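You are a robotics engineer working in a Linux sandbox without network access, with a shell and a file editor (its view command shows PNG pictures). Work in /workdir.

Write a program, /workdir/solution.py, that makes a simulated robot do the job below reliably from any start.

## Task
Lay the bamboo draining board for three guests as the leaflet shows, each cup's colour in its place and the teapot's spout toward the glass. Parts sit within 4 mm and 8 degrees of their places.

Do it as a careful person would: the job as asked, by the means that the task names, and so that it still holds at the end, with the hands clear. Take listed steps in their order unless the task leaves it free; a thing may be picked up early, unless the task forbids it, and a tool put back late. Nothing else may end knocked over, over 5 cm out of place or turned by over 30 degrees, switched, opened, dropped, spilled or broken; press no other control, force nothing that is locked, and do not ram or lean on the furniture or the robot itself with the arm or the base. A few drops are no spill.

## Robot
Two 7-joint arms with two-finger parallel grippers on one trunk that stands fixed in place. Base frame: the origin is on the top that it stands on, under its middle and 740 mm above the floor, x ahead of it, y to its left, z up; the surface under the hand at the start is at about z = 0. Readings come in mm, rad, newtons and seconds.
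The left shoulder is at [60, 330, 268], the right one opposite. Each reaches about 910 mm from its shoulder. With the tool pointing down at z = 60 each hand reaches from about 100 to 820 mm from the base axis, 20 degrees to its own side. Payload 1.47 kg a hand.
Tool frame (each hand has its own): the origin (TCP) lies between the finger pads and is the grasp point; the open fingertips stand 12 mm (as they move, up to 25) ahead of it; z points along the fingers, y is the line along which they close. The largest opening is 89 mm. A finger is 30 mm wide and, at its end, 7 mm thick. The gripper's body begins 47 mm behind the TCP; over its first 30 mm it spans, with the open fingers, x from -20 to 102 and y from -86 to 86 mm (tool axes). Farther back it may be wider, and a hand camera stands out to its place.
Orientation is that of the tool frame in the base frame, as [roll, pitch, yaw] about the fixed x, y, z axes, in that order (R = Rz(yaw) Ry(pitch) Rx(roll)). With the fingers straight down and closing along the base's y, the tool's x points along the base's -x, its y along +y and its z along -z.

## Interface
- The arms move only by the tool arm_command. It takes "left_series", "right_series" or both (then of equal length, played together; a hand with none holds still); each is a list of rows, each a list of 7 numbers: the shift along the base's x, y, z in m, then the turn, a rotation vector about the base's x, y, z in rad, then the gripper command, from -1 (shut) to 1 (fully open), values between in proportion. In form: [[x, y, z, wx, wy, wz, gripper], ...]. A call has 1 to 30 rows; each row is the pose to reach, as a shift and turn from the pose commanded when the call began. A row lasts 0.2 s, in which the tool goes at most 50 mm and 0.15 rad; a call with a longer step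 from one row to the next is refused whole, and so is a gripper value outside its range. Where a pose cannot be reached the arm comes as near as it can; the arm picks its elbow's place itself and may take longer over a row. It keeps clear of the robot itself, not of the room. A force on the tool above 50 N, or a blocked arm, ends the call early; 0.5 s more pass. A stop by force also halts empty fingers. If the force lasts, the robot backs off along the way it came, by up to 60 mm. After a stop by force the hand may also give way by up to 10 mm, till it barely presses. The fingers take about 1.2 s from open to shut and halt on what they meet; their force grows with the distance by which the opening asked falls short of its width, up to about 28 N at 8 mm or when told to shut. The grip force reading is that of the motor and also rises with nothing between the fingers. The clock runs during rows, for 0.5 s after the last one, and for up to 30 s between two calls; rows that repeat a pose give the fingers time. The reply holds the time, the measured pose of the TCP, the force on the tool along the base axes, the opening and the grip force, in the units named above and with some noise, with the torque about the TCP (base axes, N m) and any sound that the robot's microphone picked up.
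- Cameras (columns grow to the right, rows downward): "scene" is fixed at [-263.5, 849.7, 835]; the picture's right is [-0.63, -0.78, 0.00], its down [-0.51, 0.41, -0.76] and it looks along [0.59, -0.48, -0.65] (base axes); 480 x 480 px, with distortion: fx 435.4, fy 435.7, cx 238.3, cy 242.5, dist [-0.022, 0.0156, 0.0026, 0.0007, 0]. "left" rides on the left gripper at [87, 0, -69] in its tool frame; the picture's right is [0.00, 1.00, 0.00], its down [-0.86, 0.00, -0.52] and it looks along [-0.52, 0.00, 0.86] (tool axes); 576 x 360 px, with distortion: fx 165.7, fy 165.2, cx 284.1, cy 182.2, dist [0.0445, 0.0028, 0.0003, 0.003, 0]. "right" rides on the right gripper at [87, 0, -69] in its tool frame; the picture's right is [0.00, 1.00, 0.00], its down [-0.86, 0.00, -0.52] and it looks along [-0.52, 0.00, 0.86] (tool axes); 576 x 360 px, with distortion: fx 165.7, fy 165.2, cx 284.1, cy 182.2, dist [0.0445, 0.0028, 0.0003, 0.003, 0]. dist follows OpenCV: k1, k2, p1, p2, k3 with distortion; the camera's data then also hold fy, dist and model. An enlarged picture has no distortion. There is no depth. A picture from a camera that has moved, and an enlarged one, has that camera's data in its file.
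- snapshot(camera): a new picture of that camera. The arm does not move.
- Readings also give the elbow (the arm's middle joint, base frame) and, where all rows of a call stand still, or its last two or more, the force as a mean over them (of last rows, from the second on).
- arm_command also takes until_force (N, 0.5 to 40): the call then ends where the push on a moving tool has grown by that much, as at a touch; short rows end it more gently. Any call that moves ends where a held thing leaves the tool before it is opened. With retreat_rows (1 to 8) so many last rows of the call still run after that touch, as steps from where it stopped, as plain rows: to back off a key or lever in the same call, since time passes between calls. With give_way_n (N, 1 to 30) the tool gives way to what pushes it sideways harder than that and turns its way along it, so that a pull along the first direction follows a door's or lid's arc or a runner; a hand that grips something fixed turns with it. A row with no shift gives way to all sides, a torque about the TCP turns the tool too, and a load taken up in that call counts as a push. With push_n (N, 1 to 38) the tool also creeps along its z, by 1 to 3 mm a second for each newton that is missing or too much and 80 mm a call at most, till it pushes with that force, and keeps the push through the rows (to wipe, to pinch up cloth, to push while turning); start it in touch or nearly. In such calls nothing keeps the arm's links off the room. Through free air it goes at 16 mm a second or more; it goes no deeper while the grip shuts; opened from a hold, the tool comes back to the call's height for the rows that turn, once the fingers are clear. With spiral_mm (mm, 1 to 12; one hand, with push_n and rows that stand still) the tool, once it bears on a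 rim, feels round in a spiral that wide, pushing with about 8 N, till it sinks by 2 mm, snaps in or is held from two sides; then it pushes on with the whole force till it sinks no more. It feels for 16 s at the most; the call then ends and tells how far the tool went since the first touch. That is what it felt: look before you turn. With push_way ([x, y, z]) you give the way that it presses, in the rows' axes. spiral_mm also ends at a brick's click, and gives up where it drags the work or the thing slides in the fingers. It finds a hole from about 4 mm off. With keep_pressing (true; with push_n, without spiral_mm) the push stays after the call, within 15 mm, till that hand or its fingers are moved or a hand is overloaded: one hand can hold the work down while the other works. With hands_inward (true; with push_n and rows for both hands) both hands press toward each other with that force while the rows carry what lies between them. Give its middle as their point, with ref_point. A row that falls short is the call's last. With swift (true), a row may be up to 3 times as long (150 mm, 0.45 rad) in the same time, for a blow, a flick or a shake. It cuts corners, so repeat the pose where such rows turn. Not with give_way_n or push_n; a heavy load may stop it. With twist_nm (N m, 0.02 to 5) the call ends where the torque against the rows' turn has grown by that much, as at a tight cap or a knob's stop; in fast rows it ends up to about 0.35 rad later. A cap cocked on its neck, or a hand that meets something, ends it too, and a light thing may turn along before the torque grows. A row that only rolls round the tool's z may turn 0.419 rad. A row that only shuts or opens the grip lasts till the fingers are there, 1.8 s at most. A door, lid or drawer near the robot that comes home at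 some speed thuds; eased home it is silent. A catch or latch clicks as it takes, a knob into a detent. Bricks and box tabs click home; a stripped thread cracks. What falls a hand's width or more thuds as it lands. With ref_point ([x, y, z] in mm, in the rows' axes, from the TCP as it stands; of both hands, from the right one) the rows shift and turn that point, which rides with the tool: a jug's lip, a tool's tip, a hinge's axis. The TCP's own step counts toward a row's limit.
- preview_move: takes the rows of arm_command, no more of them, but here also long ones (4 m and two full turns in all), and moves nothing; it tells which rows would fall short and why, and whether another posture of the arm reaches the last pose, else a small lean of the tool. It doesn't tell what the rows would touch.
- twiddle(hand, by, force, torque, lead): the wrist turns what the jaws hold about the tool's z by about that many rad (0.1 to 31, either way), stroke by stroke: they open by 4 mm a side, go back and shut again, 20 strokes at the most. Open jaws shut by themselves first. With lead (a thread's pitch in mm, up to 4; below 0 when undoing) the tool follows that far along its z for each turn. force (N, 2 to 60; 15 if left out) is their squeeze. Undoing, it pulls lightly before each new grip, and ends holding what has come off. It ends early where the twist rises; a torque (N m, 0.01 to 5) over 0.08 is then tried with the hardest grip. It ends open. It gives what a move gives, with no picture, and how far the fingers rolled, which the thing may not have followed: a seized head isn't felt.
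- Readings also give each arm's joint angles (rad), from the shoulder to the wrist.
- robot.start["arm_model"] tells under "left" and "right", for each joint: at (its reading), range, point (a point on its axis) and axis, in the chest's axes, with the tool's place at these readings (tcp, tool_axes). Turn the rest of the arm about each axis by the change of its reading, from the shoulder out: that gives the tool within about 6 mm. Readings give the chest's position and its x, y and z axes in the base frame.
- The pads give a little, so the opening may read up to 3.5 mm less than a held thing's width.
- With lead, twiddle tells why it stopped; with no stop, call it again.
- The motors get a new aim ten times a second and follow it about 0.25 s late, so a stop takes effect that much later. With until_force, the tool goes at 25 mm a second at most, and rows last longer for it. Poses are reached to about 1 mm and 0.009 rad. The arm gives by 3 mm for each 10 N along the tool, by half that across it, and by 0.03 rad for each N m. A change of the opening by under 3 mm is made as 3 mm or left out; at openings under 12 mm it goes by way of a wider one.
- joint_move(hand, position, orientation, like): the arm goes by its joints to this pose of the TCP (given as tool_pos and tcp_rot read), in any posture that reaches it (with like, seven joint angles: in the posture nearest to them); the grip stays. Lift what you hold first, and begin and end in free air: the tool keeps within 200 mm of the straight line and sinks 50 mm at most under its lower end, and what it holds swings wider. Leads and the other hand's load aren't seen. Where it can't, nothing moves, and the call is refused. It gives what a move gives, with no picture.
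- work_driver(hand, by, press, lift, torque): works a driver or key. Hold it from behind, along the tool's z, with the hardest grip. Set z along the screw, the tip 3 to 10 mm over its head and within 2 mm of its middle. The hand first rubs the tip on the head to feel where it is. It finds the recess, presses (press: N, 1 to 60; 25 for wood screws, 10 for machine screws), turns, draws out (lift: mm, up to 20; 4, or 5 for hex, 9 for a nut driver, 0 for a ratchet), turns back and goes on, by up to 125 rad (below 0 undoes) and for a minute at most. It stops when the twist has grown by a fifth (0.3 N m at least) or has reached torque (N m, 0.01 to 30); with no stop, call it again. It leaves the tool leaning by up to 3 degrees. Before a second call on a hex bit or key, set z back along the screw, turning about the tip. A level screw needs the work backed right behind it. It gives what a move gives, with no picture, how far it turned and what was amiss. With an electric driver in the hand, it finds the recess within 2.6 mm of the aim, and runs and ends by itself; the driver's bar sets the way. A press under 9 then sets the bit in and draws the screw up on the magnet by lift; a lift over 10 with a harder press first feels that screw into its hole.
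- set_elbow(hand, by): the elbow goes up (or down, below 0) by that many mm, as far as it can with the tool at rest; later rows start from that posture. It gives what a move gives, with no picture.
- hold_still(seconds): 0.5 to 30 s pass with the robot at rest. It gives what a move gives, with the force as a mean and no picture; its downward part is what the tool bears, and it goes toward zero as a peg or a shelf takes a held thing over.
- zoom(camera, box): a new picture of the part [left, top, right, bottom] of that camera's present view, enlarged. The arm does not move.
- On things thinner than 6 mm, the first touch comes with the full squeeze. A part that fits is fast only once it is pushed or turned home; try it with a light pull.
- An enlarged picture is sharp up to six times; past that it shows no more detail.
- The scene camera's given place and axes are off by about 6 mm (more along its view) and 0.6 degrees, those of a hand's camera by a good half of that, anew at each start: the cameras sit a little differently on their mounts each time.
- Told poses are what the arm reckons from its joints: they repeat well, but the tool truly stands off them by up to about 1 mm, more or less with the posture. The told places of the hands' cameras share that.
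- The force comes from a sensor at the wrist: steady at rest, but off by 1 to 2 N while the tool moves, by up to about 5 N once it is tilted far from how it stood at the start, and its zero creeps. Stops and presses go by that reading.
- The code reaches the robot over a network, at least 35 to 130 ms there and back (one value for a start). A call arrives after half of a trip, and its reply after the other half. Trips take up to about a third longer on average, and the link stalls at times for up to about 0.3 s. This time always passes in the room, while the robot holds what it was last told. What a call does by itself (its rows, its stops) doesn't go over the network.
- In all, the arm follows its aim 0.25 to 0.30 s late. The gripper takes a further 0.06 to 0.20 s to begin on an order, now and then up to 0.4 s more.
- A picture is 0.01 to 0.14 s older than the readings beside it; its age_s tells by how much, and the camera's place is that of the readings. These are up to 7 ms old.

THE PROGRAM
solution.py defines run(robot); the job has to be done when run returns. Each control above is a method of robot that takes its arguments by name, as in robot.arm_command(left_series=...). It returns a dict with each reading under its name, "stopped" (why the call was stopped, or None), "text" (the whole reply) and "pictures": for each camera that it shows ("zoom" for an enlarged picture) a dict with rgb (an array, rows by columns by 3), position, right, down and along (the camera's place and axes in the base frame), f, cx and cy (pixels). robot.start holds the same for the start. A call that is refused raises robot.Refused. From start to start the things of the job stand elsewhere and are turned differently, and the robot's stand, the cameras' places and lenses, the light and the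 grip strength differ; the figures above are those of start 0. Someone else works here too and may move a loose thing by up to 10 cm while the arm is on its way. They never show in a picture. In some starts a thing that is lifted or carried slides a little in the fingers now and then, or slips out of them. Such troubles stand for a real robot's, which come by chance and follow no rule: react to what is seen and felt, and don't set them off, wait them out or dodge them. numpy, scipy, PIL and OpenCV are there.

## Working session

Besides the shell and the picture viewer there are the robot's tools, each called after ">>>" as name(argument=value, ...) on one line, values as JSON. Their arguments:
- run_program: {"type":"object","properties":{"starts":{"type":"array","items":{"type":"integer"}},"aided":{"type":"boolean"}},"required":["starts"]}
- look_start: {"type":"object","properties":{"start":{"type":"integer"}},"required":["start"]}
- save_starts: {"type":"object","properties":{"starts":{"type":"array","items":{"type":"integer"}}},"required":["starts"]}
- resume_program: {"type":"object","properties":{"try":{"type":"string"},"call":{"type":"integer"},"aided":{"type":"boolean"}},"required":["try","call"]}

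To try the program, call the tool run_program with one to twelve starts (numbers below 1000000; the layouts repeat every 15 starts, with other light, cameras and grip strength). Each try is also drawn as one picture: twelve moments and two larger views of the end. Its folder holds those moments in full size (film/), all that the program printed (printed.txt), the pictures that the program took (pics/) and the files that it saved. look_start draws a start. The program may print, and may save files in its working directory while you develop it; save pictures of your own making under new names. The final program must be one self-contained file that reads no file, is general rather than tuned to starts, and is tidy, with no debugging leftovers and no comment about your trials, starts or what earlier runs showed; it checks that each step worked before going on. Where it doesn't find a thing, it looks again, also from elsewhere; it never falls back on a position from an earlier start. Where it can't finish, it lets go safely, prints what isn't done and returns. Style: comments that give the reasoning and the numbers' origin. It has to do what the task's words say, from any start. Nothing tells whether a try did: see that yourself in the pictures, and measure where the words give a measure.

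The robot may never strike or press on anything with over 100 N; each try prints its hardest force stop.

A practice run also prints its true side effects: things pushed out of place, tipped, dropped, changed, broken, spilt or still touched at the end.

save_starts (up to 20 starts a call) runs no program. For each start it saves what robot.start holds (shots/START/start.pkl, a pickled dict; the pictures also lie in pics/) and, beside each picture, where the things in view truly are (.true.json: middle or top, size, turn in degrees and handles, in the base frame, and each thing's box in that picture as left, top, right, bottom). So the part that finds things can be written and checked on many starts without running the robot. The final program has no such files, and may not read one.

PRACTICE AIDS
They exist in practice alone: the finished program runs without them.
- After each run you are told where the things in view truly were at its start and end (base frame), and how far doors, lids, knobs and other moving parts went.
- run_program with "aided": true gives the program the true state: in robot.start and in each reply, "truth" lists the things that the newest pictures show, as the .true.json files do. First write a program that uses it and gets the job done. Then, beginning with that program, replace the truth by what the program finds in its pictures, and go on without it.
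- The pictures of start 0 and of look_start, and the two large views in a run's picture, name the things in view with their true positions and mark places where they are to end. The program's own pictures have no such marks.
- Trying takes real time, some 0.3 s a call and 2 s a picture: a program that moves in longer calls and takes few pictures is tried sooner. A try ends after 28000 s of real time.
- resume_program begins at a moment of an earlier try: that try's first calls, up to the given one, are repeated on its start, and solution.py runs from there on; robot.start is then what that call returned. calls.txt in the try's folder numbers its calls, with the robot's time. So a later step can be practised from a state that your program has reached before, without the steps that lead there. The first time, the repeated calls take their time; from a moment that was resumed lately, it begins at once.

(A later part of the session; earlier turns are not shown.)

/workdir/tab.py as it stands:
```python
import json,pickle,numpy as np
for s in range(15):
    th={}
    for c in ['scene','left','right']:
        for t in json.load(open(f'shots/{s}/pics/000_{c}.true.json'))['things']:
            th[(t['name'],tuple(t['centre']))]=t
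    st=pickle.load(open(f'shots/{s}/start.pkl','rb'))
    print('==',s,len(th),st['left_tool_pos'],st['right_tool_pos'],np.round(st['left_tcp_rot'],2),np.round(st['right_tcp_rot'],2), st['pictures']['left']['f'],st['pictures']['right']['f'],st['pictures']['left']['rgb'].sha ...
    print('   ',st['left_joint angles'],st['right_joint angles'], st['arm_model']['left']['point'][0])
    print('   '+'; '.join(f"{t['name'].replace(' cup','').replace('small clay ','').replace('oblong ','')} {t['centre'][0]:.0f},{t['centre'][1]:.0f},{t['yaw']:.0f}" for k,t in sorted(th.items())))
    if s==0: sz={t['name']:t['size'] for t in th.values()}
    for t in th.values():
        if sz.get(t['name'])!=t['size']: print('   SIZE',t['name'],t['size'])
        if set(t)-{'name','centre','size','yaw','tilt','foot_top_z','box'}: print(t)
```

```bash
cd /workdir && ls -la . src dev runs && cat src/10_geometry.py src/30_vision.py
```

```text
.:
total 68
drwxr-xr-x  8 agent agent  4096 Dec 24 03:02 .
drwxr-xr-x 22 root  root   4096 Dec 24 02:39 ..
drwxr-xr-x  2 agent agent  4096 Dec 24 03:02 dev
-rw-r--r--  1 agent agent     0 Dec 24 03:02 log.txt
-rw-r--r--  1 agent agent   669 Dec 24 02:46 mont.py
drwxr-xr-x  2 agent agent  4096 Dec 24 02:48 pics
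drwxr-xr-x 19 agent agent  4096 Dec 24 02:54 runs
drwxr-xr-x 17 agent agent  4096 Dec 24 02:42 shots
-rw-r--r--  1 agent agent 22202 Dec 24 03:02 solution.py
drwxr-xr-x  2 agent agent  4096 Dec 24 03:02 src
drwxr-xr-x  3 agent agent  4096 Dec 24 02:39 start0
-rw-r--r--  1 agent agent  1093 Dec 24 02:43 tab.py

dev:
total 68
drwxr-xr-x 2 agent agent 4096 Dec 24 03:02 .
drwxr-xr-x 8 agent agent 4096 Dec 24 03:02 ..
-rw-r--r-- 1 agent agent 1480 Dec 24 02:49 cam.py
-rw-r--r-- 1 agent agent 3590 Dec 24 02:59 fitdev.py
-rw-r--r-- 1 agent agent  477 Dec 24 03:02 hooks.py
-rw-r--r-- 1 agent agent 1238 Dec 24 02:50 kin.py
-rw-r--r-- 1 agent agent  411 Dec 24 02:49 m1.py
-rw-r--r-- 1 agent agent  708 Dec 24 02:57 m2.py
-rw-r--r-- 1 agent agent  413 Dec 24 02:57 m3.py
-rw-r--r-- 1 agent agent 1268 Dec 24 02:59 m4.py
-rw-r--r-- 1 agent agent  753 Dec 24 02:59 m5.py
-rw-r--r-- 1 agent agent 1189 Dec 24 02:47 x1.py
-rw-r--r-- 1 agent agent  531 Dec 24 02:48 x2.py
-rw-r--r-- 1 agent agent 1353 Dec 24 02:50 x3.py
-rw-r--r-- 1 agent agent 2437 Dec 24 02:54 x4.py
-rw-r--r-- 1 agent agent 2327 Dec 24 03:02 x5.py
-rw-r--r-- 1 agent agent 2457 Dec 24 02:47 x_base.py

runs:
total 76
drwxr-xr-x 19 agent agent 4096 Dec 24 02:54 .
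drwxr-xr-x  8 agent agent 4096 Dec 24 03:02 ..
drwxr-xr-x  3 agent agent 4096 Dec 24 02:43 002_start1
drwxr-xr-x  4 agent agent 4096 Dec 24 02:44 003_start9
drwxr-xr-x  4 agent agent 4096 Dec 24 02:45 004_start15
drwxr-xr-x  4 agent agent 4096 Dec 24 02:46 004_start17
drwxr-xr-x  4 agent agent 4096 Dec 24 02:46 004_start18
drwxr-xr-x  4 agent agent 4096 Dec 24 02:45 004_start19
drwxr-xr-x  4 agent agent 4096 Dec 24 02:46 004_start21
drwxr-xr-x  4 agent agent 4096 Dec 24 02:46 004_start23
drwxr-xr-x  4 agent agent 4096 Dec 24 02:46 004_start24
drwxr-xr-x  4 agent agent 4096 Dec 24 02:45 004_start25
drwxr-xr-x  4 agent agent 4096 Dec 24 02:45 004_start28
drwxr-xr-x  4 agent agent 4096 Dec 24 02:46 004_start29
drwxr-xr-x  4 agent agent 4096 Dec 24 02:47 005_start9
drwxr-xr-x  4 agent agent 4096 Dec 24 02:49 006_start10
drwxr-xr-x  4 agent agent 4096 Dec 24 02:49 006_start3
drwxr-xr-x  4 agent agent 4096 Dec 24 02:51 007_start1
drwxr-xr-x  4 agent agent 4096 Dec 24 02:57 008_start10

src:
total 32
drwxr-xr-x 2 agent agent 4096 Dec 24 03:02 .
drwxr-xr-x 8 agent agent 4096 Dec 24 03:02 ..
-rw-r--r-- 1 agent agent 2866 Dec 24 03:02 10_geometry.py
-rw-r--r-- 1 agent agent 8607 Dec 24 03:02 30_vision.py
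-rw-r--r-- 1 agent agent 7925 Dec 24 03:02 40_arm.py
import itertools
from dataclasses import dataclass, field

import cv2
import numpy as np
from scipy import fft, ndimage
from scipy.spatial.transform import Rotation

# ---------------------------------------------------------------------------
# Geometry.  Lengths are in mm, angles in rad, poses are 4 x 4 matrices.
# ---------------------------------------------------------------------------

UP = np.array([0.0, 0.0, 1.0])


def pose_of(position=(0, 0, 0), turn=(0, 0, 0)):
    pose = np.eye(4)
    pose[:3, :3] = Rotation.from_rotvec(turn).as_matrix()
    pose[:3, 3] = position
    return pose


def upright(x, y, z=0.0, yaw=0.0):
    return pose_of((x, y, z), (0, 0, yaw))


def apply(pose, points):
    return np.asarray(points, float) @ pose[:3, :3].T + pose[:3, 3]


def inverse(pose):
    return np.linalg.inv(pose)


def nudged(pose, step):
    """The pose shifted by step[:3] and turned about its own origin by step[3:]."""
    moved = pose_of(pose[:3, 3] + step[:3], step[3:])
    moved[:3, :3] = moved[:3, :3] @ pose[:3, :3]
    return moved


def yaw_of(pose):
    return np.arctan2(pose[1, 0], pose[0, 0])


def tilt_of(pose):
    return np.arccos(np.clip(pose[2, 2], -1, 1))


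def apart(a, b):
    """Distance between two poses as seen from above."""
    return np.hypot(*(a[:2, 3] - b[:2, 3]))


def wrap(angle, period=2 * np.pi):
    return (angle + period / 2) % period - period / 2


def corners(box):
    """The eight corners of a box given as (x0, x1, y0, y1, z0, z1)."""
    return np.array(list(itertools.product(box[0:2], box[2:4], box[4:6])), float)


# An outline is an array with one row for each edge point: its place, its
# tangent, and +1 / -1 / 0 for a brighter left side / right side / either.

def circle(radius, z, centre=(0, 0), bright=0, spacing=2.0):
    angle = np.linspace(0, 2 * np.pi, max(16, int(2 * np.pi * radius / spacing)), endpoint=False)
    cos, sin, one = np.cos(angle), np.sin(angle), np.ones_like(angle)
    return np.c_[centre[0] + radius * cos, centre[1] + radius * sin, z * one, -sin, cos, 0 * one, bright * one]


def segment(start, end, bright=0, spacing=2.0):
    start, end = np.array(start, float), np.array(end, float)
    length = np.linalg.norm(end - start)
    count = max(1, int(length / spacing))
    points = start + np.outer((np.arange(count) + 0.5) / count, end - start)
    return np.c_[points, np.tile((end - start) / length, (count, 1)), np.full(count, bright)]


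def rectangle(length, width, z, centre=(0, 0), bright=0, spacing=2.0):
    ends = [(centre[0] + i * length / 2, centre[1] + j * width / 2, z)
            for i, j in ((-1, -1), (1, -1), (1, 1), (-1, 1), (-1, -1))]
    return np.vstack([segment(a, b, bright, spacing) for a, b in zip(ends, ends[1:])])


def carried(pose, outline):
    return np.c_[apply(pose, outline[:, :3]), outline[:, 3:6] @ pose[:3, :3].T, outline[:, 6]]


# ---------------------------------------------------------------------------
# Seeing.  Everything is found by its edges: they hold under any light.
# ---------------------------------------------------------------------------

class View:
    """An enlarged (and so undistorted) picture of a hand camera."""

    def __init__(self, picture, tool, opening, mount):
        self.rgb = picture["rgb"]
        self.tool = tool
        axes = np.array([picture["right"], picture["down"], picture["along"]]).T
        self.told = pose_of(picture["position"], Rotation.from_matrix(axes).as_rotvec())
        self.camera = self.told @ mount
        self.f, self.centre = picture["f"], np.array([picture["cx"], picture["cy"]])
        self.smooth = cv2.GaussianBlur(self.rgb.astype(np.float32), (0, 0), 1.0)
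        self.gx = cv2.Sobel(self.smooth, cv2.CV_32F, 1, 0, scale=1 / 8)
        self.gy = cv2.Sobel(self.smooth, cv2.CV_32F, 0, 1, scale=1 / 8)
        # Most pixels show plain surfaces, so the median slope is that of the grain.
        self.faint = 0.5 + 2.5 * np.median(np.sqrt((self.gx ** 2 + self.gy ** 2).sum(axis=2)))
        self.free = np.zeros(self.rgb.shape[:2], np.uint8)
        self.free[3:-3, 3:-3] = 1
        for box in finger_boxes(opening):
            self.hide(self.free, apply(tool, corners(box)))

    @property
    def eye(self):
        return self.camera[:3, 3]

    def project(self, points):
        """Pixels and depths of points of the base frame."""
        local = (points - self.eye) @ self.camera[:3, :3]
        depth = local[..., 2]
        return self.centre + self.f * local[..., :2] / np.maximum(depth, 1e-3)[..., None], depth

    def hide(self, mask, points):
        """Clear the part of the mask that the hull of these points covers."""
        pixels, depth = self.project(points)
        if (depth > 5).sum() > 2:
            hull = cv2.convexHull(np.round(pixels[depth > 5]).astype(np.int32))
            cv2.fillConvexPoly(mask, hull, 0)
            cv2.polylines(mask, [hull], True, 0, 7)

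    def behind(self, hulls):
        """The same view, less what the given bodies hide."""
        other = object.__new__(View)
        other.__dict__.update(self.__dict__, free=self.free.copy())
        for hull in hulls:
            other.hide(other.free, hull)
        return other

    def shows(self, points):
        pixels, depth = self.project(points)
        height, width = self.free.shape
        column = np.clip(np.round(pixels[..., 0]), 0, width - 1).astype(int)
        row = np.clip(np.round(pixels[..., 1]), 0, height - 1).astype(int)
        return (depth > 10) & (self.free[row, column] > 0)

    def across(self, outline, offsets):
        """The colour slopes across and along an outline, at these pixel offsets to its side."""
        pixels = self.project(outline[:, :3])[0]
        along = self.project(outline[:, :3] + 0.1 * outline[:, 3:6])[0] - pixels
        along /= np.linalg.norm(along, axis=1, keepdims=True) + 1e-12
        left = np.c_[along[:, 1], -along[:, 0]]
        spots = (pixels[:, None] + offsets[None, :, None] * left[:, None]).astype(np.float32)
        gx, gy = (cv2.remap(g, spots[..., 0], spots[..., 1], cv2.INTER_LINEAR) for g in (self.gx, self.gy))
        return (gx * left[:, None, :1] + gy * left[:, None, 1:],
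                gx * along[:, None, :1] + gy * along[:, None, 1:], left)

    def probe(self, outline, reach):
        """For each edge point in sight, the picture's nearest edge within reach (mm).

        Gives the points, how their pixels move across the edge as they move,
        the pixel offsets to the edges found, and weights.
        """
        outline = outline[self.shows(outline[:, :3])]
        if len(outline) == 0:
            return np.zeros((0, 3)), np.zeros((0, 3)), np.zeros(0), np.zeros(0)
        pixels, depth = self.project(outline[:, :3])
        span = np.clip(reach * self.f / depth, 1.5, 60)
        offsets = np.arange(-np.ceil(span.max()) - 1, np.ceil(span.max()) + 2)
        slope, _, left = self.across(outline, offsets)
        size = np.linalg.norm(slope, axis=2)
        inner = size[:, 1:-1]
        peak = (inner >= size[:, :-2]) & (inner > size[:, 2:]) & (np.abs(offsets[1:-1]) <= span[:, None])
        peak &= slope[:, 1:-1].sum(axis=2) * outline[:, 6:] >= 0
        best = (inner * peak * np.exp(-(offsets[1:-1] / span[:, None]) ** 2)).argmax(axis=1)
        rows = np.arange(len(outline))
        before, at, after = (size[rows, best + k] for k in range(3))
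        found = peak[rows, best]
        offset = offsets[best + 1] + found * 0.5 * (before - after) / np.minimum(before - 2 * at + after, -1e-9)
        ray = (pixels - self.centre) / self.f
        rate = (self.f / depth)[:, None] * np.c_[left, -(left * ray).sum(axis=1)] @ self.camera[:3, :3].T
        return outline[:, :3], rate, offset * found, found * at ** 2 / (at ** 2 + self.faint ** 2)

    def agreement(self, outline):
        """For each edge point in sight: near 1 on an edge of its direction, near 0 by chance."""
        outline = outline[self.shows(outline[:, :3])]
        if len(outline) == 0:
            return np.zeros(0)
        across, along, _ = self.across(outline, np.array([-0.5, 0.0, 0.5]))
        across, along = (across ** 2).sum(axis=(1, 2)), (along ** 2).sum(axis=(1, 2))
        return (across - along) / (across + along + 3 * self.faint ** 2)


def robust_step(jacobian, offset, weight, spread, so_far, scale):
    """One Gauss-Newton step that disregards offsets well over scale (pixels).

    spread tells how far each unknown is likely to lie from its first guess,
    and so_far how far it has gone already.
    """
    step, trust = np.zeros(len(spread)), weight
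    for _ in range(6):
        weighted = jacobian.T * trust
        step = np.linalg.solve(weighted @ jacobian + np.diag(1 / spread ** 2),
                               weighted @ offset - so_far / spread ** 2)
        trust = weight / (1 + ((offset - jacobian @ step) / scale) ** 2) ** 2
    return step


def rigid_jacobian(points, rate, origin):
    return np.c_[rate, np.cross(points - origin, rate)]


def fit(shape, pose, views, spread, reaches=(2.5, 1.5, 1.0, 0.6)):
    """The pose, near the given one, at which a shape's edges lie on those of the pictures."""
    spread, so_far = np.maximum(spread, 1e-6), np.zeros(6)
    for reach in reaches:
        points, rate, offset, weight = (np.concatenate(column) for column in zip(
            *(view.probe(shape.outline_from(pose, view.eye), reach) for view in views)))
        if weight.sum() < 5:
            break
        scale = np.maximum(0.6, 0.4 * reach * np.linalg.norm(rate, axis=1))
        step = robust_step(rigid_jacobian(points, rate, pose[:3, 3]), offset, weight, spread, so_far, scale)
        pose, so_far = nudged(pose, step), so_far + step
    return pose


def support(shape, pose, views):
    """How well the pictures bear a pose out (0 to 1), and how much of the shape they show (1: all, once)."""
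    outlines = [shape.outline_from(pose, view.eye) for view in views]
    values = np.concatenate([view.agreement(outline) for view, outline in zip(views, outlines)])
    return (values.mean() if len(values) else 0.0), len(values) / len(outlines[0])


def fit_mount(board, pose, views):
    """How a hand camera truly sits on its mount, from views of the board with the wrist turned.

    The board lies level at a known height, which gives the camera's height and
    tilt; that it must not seem to move as the wrist turns gives the rest.
    """
    # The mount is said to be off by some 4 mm and 0.35 degrees.
    spread = np.array([50, 50, 1e-6, 1e-6, 1e-6, 0.1, 4, 4, 5, 0.007, 0.007, 0.007])
    mount, so_far = np.eye(4), np.zeros(12)
    for reach in (12, 8, 6, 4, 3, 2, 1.5, 1, 0.7):
        blocks = []
        for view in views:
            view.camera = view.told @ mount
            points, rate, offset, weight = view.probe(board.outline_from(pose, view.eye), reach)
            of_camera = -rigid_jacobian(points, rate, view.eye) @ np.kron(np.eye(2), view.told[:3, :3])
            blocks.append((np.c_[rigid_jacobian(points, rate, pose[:3, 3]), of_camera], offset, weight))
        jacobian, offset, weight = (np.concatenate(column) for column in zip(*blocks))
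        scale = np.maximum(0.6, 0.4 * reach * np.linalg.norm(jacobian[:, :3], axis=1))
        step = robust_step(jacobian, offset, weight, spread, so_far, scale)
        pose, mount, so_far = nudged(pose, step[:6]), nudged(mount, step[6:]), so_far + step
    for view in views:
        view.camera = view.told @ mount
    return mount, pose
```

```bash
cd /workdir && cat src/40_arm.py dev/hooks.py dev/x5.py && python3 tab.py
```

```text
# ---------------------------------------------------------------------------
# The arms.
# ---------------------------------------------------------------------------

FULL_OPENING = 88.9
WRIST_BACK, WRIST_ASIDE = 247.0, 76.0  # the wrist's centre from the TCP, by robot.start["arm_model"]
ARM_SPAN = (140.0, 644.0)              # shoulder to wrist: its 134 to 649 mm less a margin
MAX_TWIST = 2.75                       # the last joint ends at 3.05; short of that the elbow swings out


def fingertip(opening):
    """How far the fingertips stand ahead of the TCP.

    They swing on 55 mm links: 12 mm when wide open, 25 mm when nearly shut.
    """
    return np.sqrt(55 ** 2 - ((opening - 17) / 2) ** 2) - 29.6


def finger_boxes(opening):
    """Both fingers with their linkage, as boxes in the tool frame (from side views)."""
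    inner, tip = opening / 2, fingertip(opening)
    one = [(-15, 15, inner, inner + 7, tip - 12, tip),
           (-15, 15, inner, inner + 15, tip - 42, tip - 12),
           (-13, 13, inner - 2, inner + 22, tip - 56, tip - 42),
           (-10, 10, inner - 8, inner + 36, tip - 68, tip - 54),
           (-10, 10, inner - 8, 57 + opening / 3, tip - 90, tip - 66)]
    return one + [(x0, x1, -y1, -y0, z0, z1) for x0, x1, y0, y1, z0, z1 in one]


# The gripper's body in two steps, the block on its back, the camera, its bracket and the wrist.
HAND_BOXES = [(-26, 26, -52, 52, -85, -47), (-38, 38, -52, 52, -180, -85), (-57, -33, -17, 17, -127, -85),
              (66, 102, -22, 22, -90, -47), (38, 90, -12, 12, -135, -75), (-48, 48, -48, 48, -300, -180)]


def tool_pose(position, heading, lean=0.0):
    """The tool pointing down, its camera looking along heading.

    lean tips it about the line along which the fingers close, so the pads stay
    upright; above 0 it brings the camera's side down.
    """
    return upright(*position, heading) @ pose_of(turn=(0, np.pi - lean, 0))


class Arm:
    """One arm with its gripper and camera.

    A stance is (radius, azimuth, height, twist, lean) about the arm's own
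    column; twist is 0 with the camera on the far side.  Blending stances keeps
    the hand off the column and the last joint inside its range.
    """

    def __init__(self, robot, side):
        self.robot, self.side = robot, side
        self.outward = 1 if side == "left" else -1
        start = robot.start
        self.shoulder = np.array(start["arm_model"][side]["point"][0]) + start["chest position"]
        self.lens = start["pictures"][side]
        self.mount = np.eye(4)
        self.aim, self.asked = None, FULL_OPENING
        self.read(start)
        self.aim = self.tool
        axes = np.array([self.lens["right"], self.lens["down"], self.lens["along"]]).T
        self.camera_on_tool = inverse(self.tool) @ pose_of(self.lens["position"], Rotation.from_matrix(axes).as_rotvec())

    def read(self, reply):
        self.tool = pose_of(reply[self.side + "_tool_pos"],
                            Rotation.from_euler("xyz", reply[self.side + "_tcp_rot"]).as_rotvec())
        self.opening = reply[self.side + "_grip_width"]
        self.force = np.array(reply[self.side + "_wrist_force"])
        self.joints = np.array(reply[self.side + "_joint angles"])
        self.stopped = reply["stopped"]

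    def stance_of(self, tool, twist_near=0.0):
        x, y = tool[:2, 3] - self.shoulder[:2]
        azimuth = np.arctan2(y, x)
        heading = np.arctan2(-tool[0, 1], tool[1, 1])
        twist = twist_near + wrap(heading - azimuth - np.pi - twist_near)
        return np.array([np.hypot(x, y), azimuth, tool[2, 3], twist, np.arctan2(-tool[2, 0], -tool[2, 2])])

    def tool_at(self, stance):
        radius, azimuth, height, twist, lean = stance
        x, y = self.shoulder[:2] + radius * np.array([np.cos(azimuth), np.sin(azimuth)])
        return tool_pose((x, y, height), azimuth + np.pi + twist, lean)

    @property
    def stance(self):
        # The right arm is the left one's mirror image, so its last joint counts the other way.
        return self.stance_of(self.aim, self.outward * self.joints[6])

    def wrist_at(self, tool):
        behind = apply(tool, (0, 0, -WRIST_BACK))
        home = self.shoulder - behind
        home[2] = 0
        home -= tool[:3, 2] * (home @ tool[:3, 2])
        return behind + WRIST_ASIDE * home / np.linalg.norm(home)

    def span_at(self, tool):
        return np.linalg.norm(self.wrist_at(tool) - self.shoulder)

    def row(self, tool):
        turn = Rotation.from_matrix(tool[:3, :3] @ self.aim[:3, :3].T).as_rotvec()
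        shift = (tool[:3, 3] - self.aim[:3, 3]) / 1000
        return [*shift.tolist(), *turn.tolist(), float(np.clip(2 * self.asked / FULL_OPENING - 1, -1, 1))]

    def play(self, tools, **options):
        """One call through these poses; tells whether it ran to its end."""
        reply = self.robot.arm_command(**{self.side + "_series": [self.row(tool) for tool in tools]}, **options)
        self.read(reply)
        # Poses are reached to about 1 mm; after a stop or a shortfall the robot counts from where it is.
        arrived = self.stopped is None and np.linalg.norm(self.tool[:3, 3] - tools[-1][:3, 3]) < 4
        self.aim = tools[-1] if arrived else self.tool
        return arrived

    def steps(self, stances):
        """Poses through these stances, at most 45 mm and 0.14 rad apart (a row may go 50 mm and 0.15 rad)."""
        tools = []
        for a, b in zip(stances, stances[1:]):
            change = b - a
            length = np.linalg.norm([change[0], max(a[0], b[0]) * change[1], change[2]])
            count = max(1, int(np.ceil(max(length / 45, np.hypot(change[1] + change[3], change[4]) / 0.14))))
            tools += [self.tool_at(a + change * k / count) for k in range(1, count + 1)]
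        return tools

    def follow(self, stances, opening=None):
        """Go through these stances.  20 rows a call keep its turn under half a circle."""
        if opening is not None:
            self.asked = opening
        tools = self.steps([self.stance, *stances])
        return all(self.play(tools[k:k + 20]) for k in range(0, len(tools), 20))

    def roll(self, twist):
        """Turn the upright tool on the spot, which rows may do at 0.419 rad each."""
        turn = twist - self.stance[3]
        count = max(1, int(np.ceil(abs(turn) / 0.4)))
        tools = [self.aim @ pose_of(turn=(0, 0, -turn * k / count)) for k in range(1, count + 1)]
        return all(self.play(tools[k:k + 7]) for k in range(0, count, 7))

    def raise_elbow(self):
        """The elbow drifts sideways as the wrist turns; on top it is farthest from everything."""
        self.read(self.robot.set_elbow(hand=self.side, by=300))

    def zoom(self, box):
        picture = self.robot.zoom(camera=self.side, box=[int(round(side)) for side in box])["pictures"]["zoom"]
        return View(picture, self.tool, self.opening, self.mount)

    def look_at(self, points):
        """A picture enlarged just enough to hold these points; None if they are out of sight."""
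        local = apply(inverse(self.tool @ self.camera_on_tool @ self.mount), points)
        local = local[local[:, 2] > 10]
        if len(local) == 0:
            return None
        ray = np.clip(local[:, :2] / local[:, 2:], -2, 2)
        ray *= 1 + self.lens["dist"][0] * (ray ** 2).sum(axis=1, keepdims=True)
        pixels = ray * self.lens["f"] + (self.lens["cx"], self.lens["cy"])
        size = np.array(self.lens["rgb"].shape[1::-1], float)
        # The gripper's body fills the lowest sixth of the picture.
        limit = size * (1, 5 / 6)
        low, high = np.maximum(pixels.min(axis=0), 0), np.minimum(pixels.max(axis=0), limit)
        if (high - low).min() < 3:
            return None
        half = size / 2 * max(1 / 6, *((high - low) / size))
        middle = np.clip((low + high) / 2, half, size - half)
        return self.zoom([*(middle - half), *(middle + half)])


import pickle as _pk, time as _tm
_LOG = open('log.txt', 'w')
def log(*a):
    print(*[np.round(x, 2).tolist() if isinstance(x, np.ndarray) else (round(float(x), 2) if isinstance(x, (float, np.floating)) else x) for x in a], file=_LOG); _LOG.flush()
def save_views(name, views, **extra):
    _pk.dump(dict(views=[dict(rgb=v.rgb, tool=v.tool, told=v.told, camera=v.camera, f=v.f, centre=v.centre, free=np.packbits(v.free)) for v in views], **extra), open(name + '.pkl', 'wb'))
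class Sh:
    def __init__(s,o): s.o=o
    def outline_from(s,pose,eye): return carried(pose,s.o)
BOARD=Sh(np.vstack([rectangle(360,220,35,bright=1,spacing=4)]+[circle(d/2,35,(u,48),-1) for u,d in ((-118,50.4),(0,60.4),(118,44.4))]+[rectangle(102.4,54.4,35,(u,-66),-1,4) for u in (-113,0,113)]))
def run(robot):
    T=robot.start['truth']; A={k:Arm(robot,k) for k in ('left','right')}
    b=[t for t in T if 'board' in t['name']][0]; c=np.array(b['centre']); bp=upright(c[0],c[1],0,np.radians(b['yaw']))
    for a in A.values():
        s=a.stance; log(a.side,s,a.joints)
        s2=s.copy(); s2[2]=330; s3=np.array([320,a.outward*0.6,330,np.clip(s[3],-2,2),0])
        a.follow([s2,s3]); log(a.joints,a.stance); a.raise_elbow(); log('elbow',a.joints,a.tool[:3,3]-a.aim[:3,3],a.stopped)
    for side,names in (('left',['lid','teapot','coaster','rest']),('right',['glass','white tasting','sieve','white aroma','jar'])):
        a=A[side]; s=a.stance_of(tool_pose((c[0],c[1],330),0)); s[3]=-2; s[4]=0
        a.follow([s]); views=[]
        for z,tw in ((330,(-2,0,2)),(180,(2,0,-2))):
            s[2]=z; s[3]=tw[0]; a.follow([s])
            for t in tw:
                a.roll(t); log(a.joints,a.tool[:3,3]-a.aim[:3,3])
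                for box in ((-180,10,-110,110,35,35),(-10,180,-110,110,35,35)):
                    v=a.look_at(apply(bp,corners(box)))
                    if v: views.append(v)
        a.mount,p=fit_mount(BOARD,bp,views); log('mount',a.mount[:3,3],Rotation.from_matrix(a.mount[:3,:3]).as_rotvec()*1000,p[:3,3],np.degrees(yaw_of(p)),support(BOARD,p,views))
        save_views(side+'_board',views,pose=p)
        for n in names:
            t=[t for t in T if n in t['name']][-1]; pc=np.array(t['centre']); r=t['size'][0]/2+3; views=[]
            s=a.stance_of(tool_pose((pc[0],pc[1],190),0)); s[3]=-1.9; s[4]=0; s0=a.stance; s0[2]=190
            a.follow([s0,s])
            for z,tw in ((170,(-1.9,0,1.9)),(t['size'][2]+38,(1.9,0,-1.9))):
                s[2]=z; s[3]=tw[0]; a.follow([s])
                for w in tw:
                    a.roll(w); views.append(a.look_at(corners((pc[0]-r,pc[0]+r,pc[1]-r,pc[1]+r,0,t['size'][2]))))
            save_views(n.split()[-1],views,truth=t); log(n,a.joints,a.stopped)
        s0=a.stance; s0[2]=250
        a.follow([s0,np.array([320,a.outward*0.6,330,0,0])])
== 0 16 [419.1, 404.9, 348.0] [389.0, -43.1, 301.8] [3.14 0.   3.14] [-3.14  0.   -3.14] 165.7 165.7 (360, 576, 3) (480, 480, 3)
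    [-0.953, -0.468, 0.574, 2.059, 0.248, 1.485, 2.691] [0.627, -0.145, 0.084, 1.986, 0.012, 1.3, -2.435] [60.0, 330.0, 0.0]
   bamboo draining board 291,266,-81; black leaf jar 535,39,-3; blue aroma 373,-5,-133; blue tasting 554,-80,-118; glass sharing 398,-118,122; green aroma 479,147,91; green tasting 451,22,-96; coaster 264,531,92; coaster 349,535,-91; coaster 456,538,-142; lid 559,573,-71; teapot 429,771,-140; steel leaf sieve 129,-67,-58; stone pot rest 326,665,91; white aroma 308,-218,62; white tasting 526,-182,118
== 1 16 [437.4, 150.6, 280.0] [347.4, -181.3, 346.7] [3.14 0.   3.14] [-3.14  0.    3.14] 165.7 165.7 (360, 576, 3) (480, 480, 3)
    [0.695, -0.208, -0.227, 2.107, -0.054, 1.237, -2.658] [1.084, -0.593, -0.431, 2.178, -0.236, 1.513, -2.409] [60.0, 330.0, 0.0]
   bamboo draining board 320,60,-90; black leaf jar 480,-100,171; blue aroma 535,-233,-10; blue tasting 382,-257,94; glass sharing 253,-264,-45; green aroma 471,-262,25; green tasting 466,-190,1; coaster 117,9,73; coaster 153,167,-94; coaster 460,295,-174; lid 519,403,-159; teapot 480,579,22; steel leaf sieve 555,-331,-170; stone pot rest 629,405,-143; white aroma 112,-123,53; white tasting 359,-417,-54
== 2 16 [502.7, -22.9, 275.4] [68.7, -730.5, 357.7] [3.14 0.   3.14] [ 3.14  0.   -3.14] 165.7 165.7 (360, 576, 3) (480, 480, 3)
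    [0.513, 0.314, 0.194, 1.51, -0.061, 1.325, -2.429] [-1.531, -0.258, -0.016, 1.939, -0.003, 1.463, 1.595] [60.0, 330.0, 0.0]
   bamboo draining board 320,-240,-90; black leaf jar 441,-486,12; blue aroma 308,-473,104; blue tasting 558,-599,-178; glass sharing 205,-671,107; green aroma 126,-575,70; green tasting 292,-540,109; coaster 99,-95,-33; coaster 361,44,5; coaster 478,-110,102; lid 479,-9,-156; teapot 427,159,132; steel leaf sieve 366,-722,163; stone pot rest 121,114,151; white aroma 479,-336,3; white tasting 159,-497,-11
== 3 16 [365.5, 139.4, 332.8] [422.2, -189.5, 293.3] [3.14 0.   3.14] [3.14 0.   3.14] 165.7 165.7 (360, 576, 3) (480, 480, 3)
    [1.072, -0.447, -0.405, 2.133, -0.173, 1.426, -2.416] [1.414, -0.506, -0.85, 2.147, -0.382, 1.361, -2.428] [60.0, 330.0, 0.0]
   bamboo draining board 318,170,-92; black leaf jar 382,-84,-77; blue aroma 133,88,-32; blue tasting 357,-192,-30; glass sharing 99,-21,-99; green aroma 496,63,-171; green tasting 439,-182,-72; leaflet 644,160,-90; coaster 289,463,-79; coaster 394,432,-98; coaster 498,347,83; lid 442,567,-145; teapot 301,606,127; steel leaf sieve 555,-173,-114; white aroma 469,183,-16; white tasting 485,-322,175
   SIZE leaflet [420.0, 193.0, 265.0]
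== 4 16 [458.9, -52.1, 227.8] [398.4, -501.8, 264.4] [ 3.14 -0.   -3.14] [3.14 0.   3.14] 165.7 165.7 (360, 576, 3) (480, 480, 3)
    [0.565, 0.284, 0.227, 1.688, -0.068, 1.178, -2.33] [-1.222, -0.421, 0.649, 2.257, 0.265, 1.237, 2.438] [60.0, 330.0, 0.0]
   bamboo draining board 320,-90,-90; black leaf jar 508,-479,14; blue aroma 493,-332,-152; blue tasting 366,-411,-163; glass sharing 157,-432,90; green aroma 485,-256,-134; green tasting 238,-346,-160; coaster 112,142,-130; coaster 196,287,96; coaster 434,194,-114; lid 374,334,-125; teapot 576,241,68; steel leaf sieve 384,-559,57; stone pot rest 113,-25,-5; white aroma 493,-190,-146; white tasting 251,-553,-7
== 5 16 [460.0, -54.6, 228.0] [408.0, -494.5, 252.8] [-3.14  0.   -3.14] [-3.14  0.   -3.14] 165.7 165.7 (360, 576, 3) (480, 480, 3)
    [0.653, 0.286, 0.129, 1.679, -0.04, 1.176, -2.347] [-1.274, -0.415, 0.73, 2.267, 0.293, 1.208, 2.447] [60.0, 330.0, 0.0]
   bamboo draining board 288,-120,-92; black leaf jar 454,-224,153; blue aroma 580,-402,106; blue tasting 435,-464,15; glass sharing 334,-613,2; green tasting 470,-329,-157; leaflet 644,-140,-90; coaster 287,181,-84; coaster 391,142,-166; coaster 429,244,-24; lid 537,361,-7; teapot 107,120,-92; steel leaf sieve 595,-507,89; stone pot rest 383,398,152; white aroma 495,-31,65; white tasting 276,-434,-9
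   SIZE leaflet [420.0, 193.0, 265.0]
== 6 16 [437.7, 150.0, 284.5] [394.9, -240.9, 283.6] [-3.14  0.    3.14] [ 3.14  0.   -3.14] 165.7 165.7 (360, 576, 3) (480, 480, 3)
    [0.698, -0.208, -0.23, 2.093, -0.049, 1.251, -2.655] [1.311, -0.709, -0.796, 2.283, -0.49, 1.421, -2.41] [60.0, 330.0, 0.0]
   bamboo draining board 288,43,-90; black leaf jar 484,6,84; blue aroma 231,-319,-164; blue tasting 465,-387,-102; glass sharing 207,-434,1; green aroma 493,-251,-164; green tasting 455,-128,113; leaflet 644,60,-90; coaster 265,322,49; coaster 365,434,-82; coaster 473,221,67; lid 547,338,111; teapot 662,440,-129; steel leaf sieve 131,-200,62; white aroma 682,-194,83; white tasting 294,-195,-144
   SIZE leaflet [420.0, 193.0, 265.0]
== 7 16 [389.2, 383.9, 341.1] [461.9, 37.8, 341.2] [-3.14  0.    3.14] [-3.14  0.   -3.14] 165.7 165.7 (360, 576, 3) (480, 480, 3)
    [1.307, -1.037, -0.822, 2.11, -0.707, 1.815, -2.539] [0.674, 0.241, 0.082, 1.417, -0.023, 1.484, -2.386] [60.0, 330.0, 0.0]
   bamboo draining board 316,276,-90; black leaf jar 352,1,119; blue aroma 463,-14,-111; blue tasting 519,-147,-67; glass sharing 280,-273,-43; green aroma 216,55,-41; green tasting 124,81,-159; coaster 191,553,-152; coaster 320,543,-86; coaster 676,559,90; lid 120,655,-146; teapot 454,649,-113; steel leaf sieve 408,-215,-22; stone pot rest 491,425,-79; white aroma 482,59,-45; white tasting 337,-109,42
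== 8 16 [377.8, 101.1, 329.8] [353.2, -169.6, 356.5] [-3.14  0.    3.14] [-3.14  0.   -3.14] 165.7 165.7 (360, 576, 3) (480, 480, 3)
    [0.764, -0.298, -0.119, 2.053, -0.035, 1.386, -2.487] [1.101, -0.548, -0.433, 2.122, -0.222, 1.527, -2.405] [60.0, 330.0, 0.0]
   bamboo draining board 320,60,-90; black leaf jar 475,-120,-102; blue aroma 90,65,-74; blue tasting 430,-238,-124; glass sharing 529,-399,-26; green aroma 239,-278,160; green tasting 489,-30,-81; coaster 146,506,-79; coaster 288,331,-73; coaster 381,324,-97; lid 478,331,121; teapot 506,514,-119; steel leaf sieve 372,-345,-150; stone pot rest 116,169,-147; white aroma 236,-183,-69; white tasting 226,-346,86
== 9 16 [565.7, 330.2, 254.3] [446.0, -122.8, 279.0] [-3.14  0.   -3.14] [3.14 0.   3.14] 165.7 165.7 (360, 576, 3) (480, 480, 3)
    [1.925, -0.864, -1.442, 1.778, -0.855, 1.532, -2.546] [0.738, -0.138, -0.232, 2.039, -0.033, 1.237, -2.621] [60.0, 330.0, 0.0]
   bamboo draining board 320,160,-90; black leaf jar 491,116,99; blue aroma 231,-251,-144; blue tasting 367,-374,110; glass sharing 530,-144,-176; green aroma 105,-13,22; green tasting 162,-116,-67; coaster 154,467,-94; coaster 262,581,-89; coaster 354,463,-100; lid 524,410,95; teapot 506,581,-87; steel leaf sieve 283,-155,87; stone pot rest 253,398,-180; white aroma 268,-59,-18; white tasting 378,-132,13
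== 10 15 [462.6, 20.5, 253.1] [336.6, -317.9, 348.0] [ 3.14  0.   -3.14] [ 3.14 -0.01 -3.14] 165.7 165.7 (360, 576, 3) (480, 480, 3)
    [0.421, 0.113, 0.248, 1.834, -0.03, 1.196, -2.464] [1.134, -0.953, -0.614, 2.241, -0.489, 1.735, -2.482] [60.0, 330.0, 0.0]
   bamboo draining board 320,10,-90; black leaf jar 355,-347,72; blue aroma 486,-217,154; blue tasting 251,-306,-128; glass sharing 224,-397,-18; green tasting 168,-247,-80; leaflet 646,19,-90; coaster 345,250,178; coaster 500,299,31; lid 355,445,59; teapot 519,430,-78; steel leaf sieve 373,-453,8; stone pot rest 339,334,-92; white aroma 377,-230,111; white tasting 434,-298,-171
   SIZE leaflet [420.0, 193.0, 265.0]
== 11 16 [411.1, 212.2, 322.5] [437.2, -152.5, 256.4] [-3.14  0.   -3.14] [-3.14  0.    3.14] 165.7 165.7 (360, 576, 3) (480, 480, 3)
    [0.654, -0.387, -0.272, 2.136, -0.101, 1.381, -2.721] [1.456, -0.332, -0.911, 2.157, -0.281, 1.208, -2.466] [60.0, 330.0, 0.0]
   bamboo draining board 306,141,-93; black leaf jar 510,-104,81; blue aroma 298,-145,179; blue tasting 621,-174,9; glass sharing 394,-183,58; green aroma 117,17,-176; green tasting 494,74,106; coaster 211,410,-98; coaster 347,420,91; coaster 512,538,109; lid 465,357,-90; teapot 421,693,146; steel leaf sieve 375,-316,-139; stone pot rest 384,524,14; white aroma 142,-171,-18; white tasting 542,-286,33
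== 12 16 [357.8, 342.3, 328.9] [462.5, -8.5, 276.6] [-3.14  0.    3.14] [-3.14  0.   -3.14] 165.7 165.7 (360, 576, 3) (480, 480, 3)
    [-0.771, -0.735, 0.494, 2.286, 0.325, 1.531, 2.735] [0.511, 0.129, 0.175, 1.747, -0.024, 1.269, -2.45] [60.0, 330.0, 0.0]
   bamboo draining board 380,271,-95; black leaf jar 197,69,164; blue aroma 228,-160,105; blue tasting 284,-66,73; glass sharing 436,-97,-167; green aroma 165,235,27; green tasting 141,-36,102; coaster 277,757,15; coaster 370,587,89; coaster 477,529,90; lid 600,586,37; teapot 77,540,63; steel leaf sieve 418,-235,-119; stone pot rest 287,630,54; white aroma 413,1,-26; white tasting 521,-51,-107
== 13 16 [376.1, 107.6, 302.2] [331.2, -208.2, 358.3] [-3.14 -0.   -3.14] [-3.14 -0.   -3.13] 165.7 165.7 (360, 576, 3) (480, 480, 3)
    [1.038, -0.337, -0.367, 2.143, -0.12, 1.319, -2.417] [1.047, -0.681, -0.41, 2.196, -0.255, 1.588, -2.429] [60.0, 330.0, 0.0]
   bamboo draining board 294,96,-83; black leaf jar 51,-92,152; blue aroma 236,-200,-38; blue tasting 603,-211,51; glass sharing 274,-367,-139; green aroma 495,-50,140; green tasting 300,-470,31; coaster 186,392,-41; coaster 483,161,-97; coaster 522,343,108; lid 480,522,19; teapot 364,515,-112; steel leaf sieve 511,-342,142; stone pot rest 333,399,-165; white aroma 318,-258,8; white tasting 443,-168,-112
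== 14 16 [439.2, 145.4, 263.6] [355.7, -163.3, 333.2] [ 3.14 -0.   -3.14] [3.14 0.   3.14] 165.7 165.7 (360, 576, 3) (480, 480, 3)
    [0.695, -0.185, -0.225, 2.131, -0.044, 1.194, -2.651] [1.035, -0.524, -0.394, 2.183, -0.194, 1.449, -2.429] [60.0, 330.0, 0.0]
   bamboo draining board 320,160,-90; black leaf jar 439,-101,-108; blue aroma 361,-88,-83; blue tasting 487,-322,-78; glass sharing 176,-285,103; green aroma 401,-217,-175; green tasting 576,-292,120; coaster 103,132,-121; coaster 179,453,-61; coaster 412,599,75; lid 517,453,3; teapot 276,639,-95; steel leaf sieve 120,-30,97; stone pot rest 403,412,48; white aroma 489,72,-9; white tasting 520,-112,90
```

>>> run_program(starts=[9], aided=true)

```text
start 9: the program ran to its end; ended at 170 s after 186 calls; force stops 0; side effects: none; picture: runs/009_start9/film.png
truly, at the start (base frame, mm): bamboo draining board middle [320.0, 160.0, 18.0], turned -90.0 degrees; oblong coaster middle [154.0, 467.0, 9.0], turned -94.0 degrees; green aroma cup middle [105.0, -13.0, 25.0], turned 22.0 degrees; green tasting cup middle [162.0, -116.0, 16.0], turned -67.0 degrees; oblong coaster middle [262.0, 581.0, 9.0], turned -89.0 degrees; white aroma cup middle [268.0, -59.0, 25.0], turned -18.0 degrees; white tasting cup middle [378.0, -132.0, 16.0], turned 13.0 degrees; oblong coaster middle [354.0, 463.0, 9.0], turned -100.0 degrees; blue aroma cup middle [231.0, -251.0, 25.0], turned -144.0 degrees; blue tasting cup middle [367.0, -374.0, 16.0], turned 110.0 degrees; stone pot rest middle [253.0, 398.0, 9.0], turned -180.0 degrees; small clay teapot middle [506.0, 581.0, 25.0], turned -87.0 degrees; small clay lid middle [524.0, 410.0, 15.0], turned 95.0 degrees; glass sharing cup middle [530.0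, -144.0, 33.0], turned -176.0 degrees; steel leaf sieve middle [283.0, -155.0, 13.0], turned 87.0 degrees; black leaf jar middle [491.0, 116.0, 37.0], turned 99.0 degrees
truly, at the end (base frame, mm): bamboo draining board middle [320.0, 160.0, 18.0], turned -90.0 degrees; oblong coaster middle [154.0, 467.0, 9.0], turned -94.0 degrees; green aroma cup middle [105.0, -13.0, 25.0], turned 22.0 degrees; green tasting cup middle [162.0, -116.0, 16.0], turned -67.0 degrees; oblong coaster middle [262.0, 581.0, 9.0], turned -89.0 degrees; white aroma cup middle [268.0, -59.0, 25.0], turned -18.0 degrees; white tasting cup middle [378.0, -132.0, 16.0], turned 13.0 degrees; oblong coaster middle [354.0, 463.0, 9.0], turned -100.0 degrees; blue aroma cup middle [231.0, -251.0, 25.0], turned -144.0 degrees; blue tasting cup middle [367.0, -374.0, 16.0], turned 110.0 degrees; stone pot rest middle [253.0, 398.0, 9.0], turned -180.0 degrees; small clay teapot middle [506.0, 581.0, 25.0], turned -87.0 degrees; small clay lid middle [524.0, 410.0, 15.0], turned 95.0 degrees; glass sharing cup middle [530.0, -144.0, 33.0], turned -176.0 degrees; steel leaf sieve middle [283.0, -155.0, 13.0], turned 87.0 degrees; black leaf jar middle [491.0, 116.0, 37.0], turned 99.0 degrees
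```

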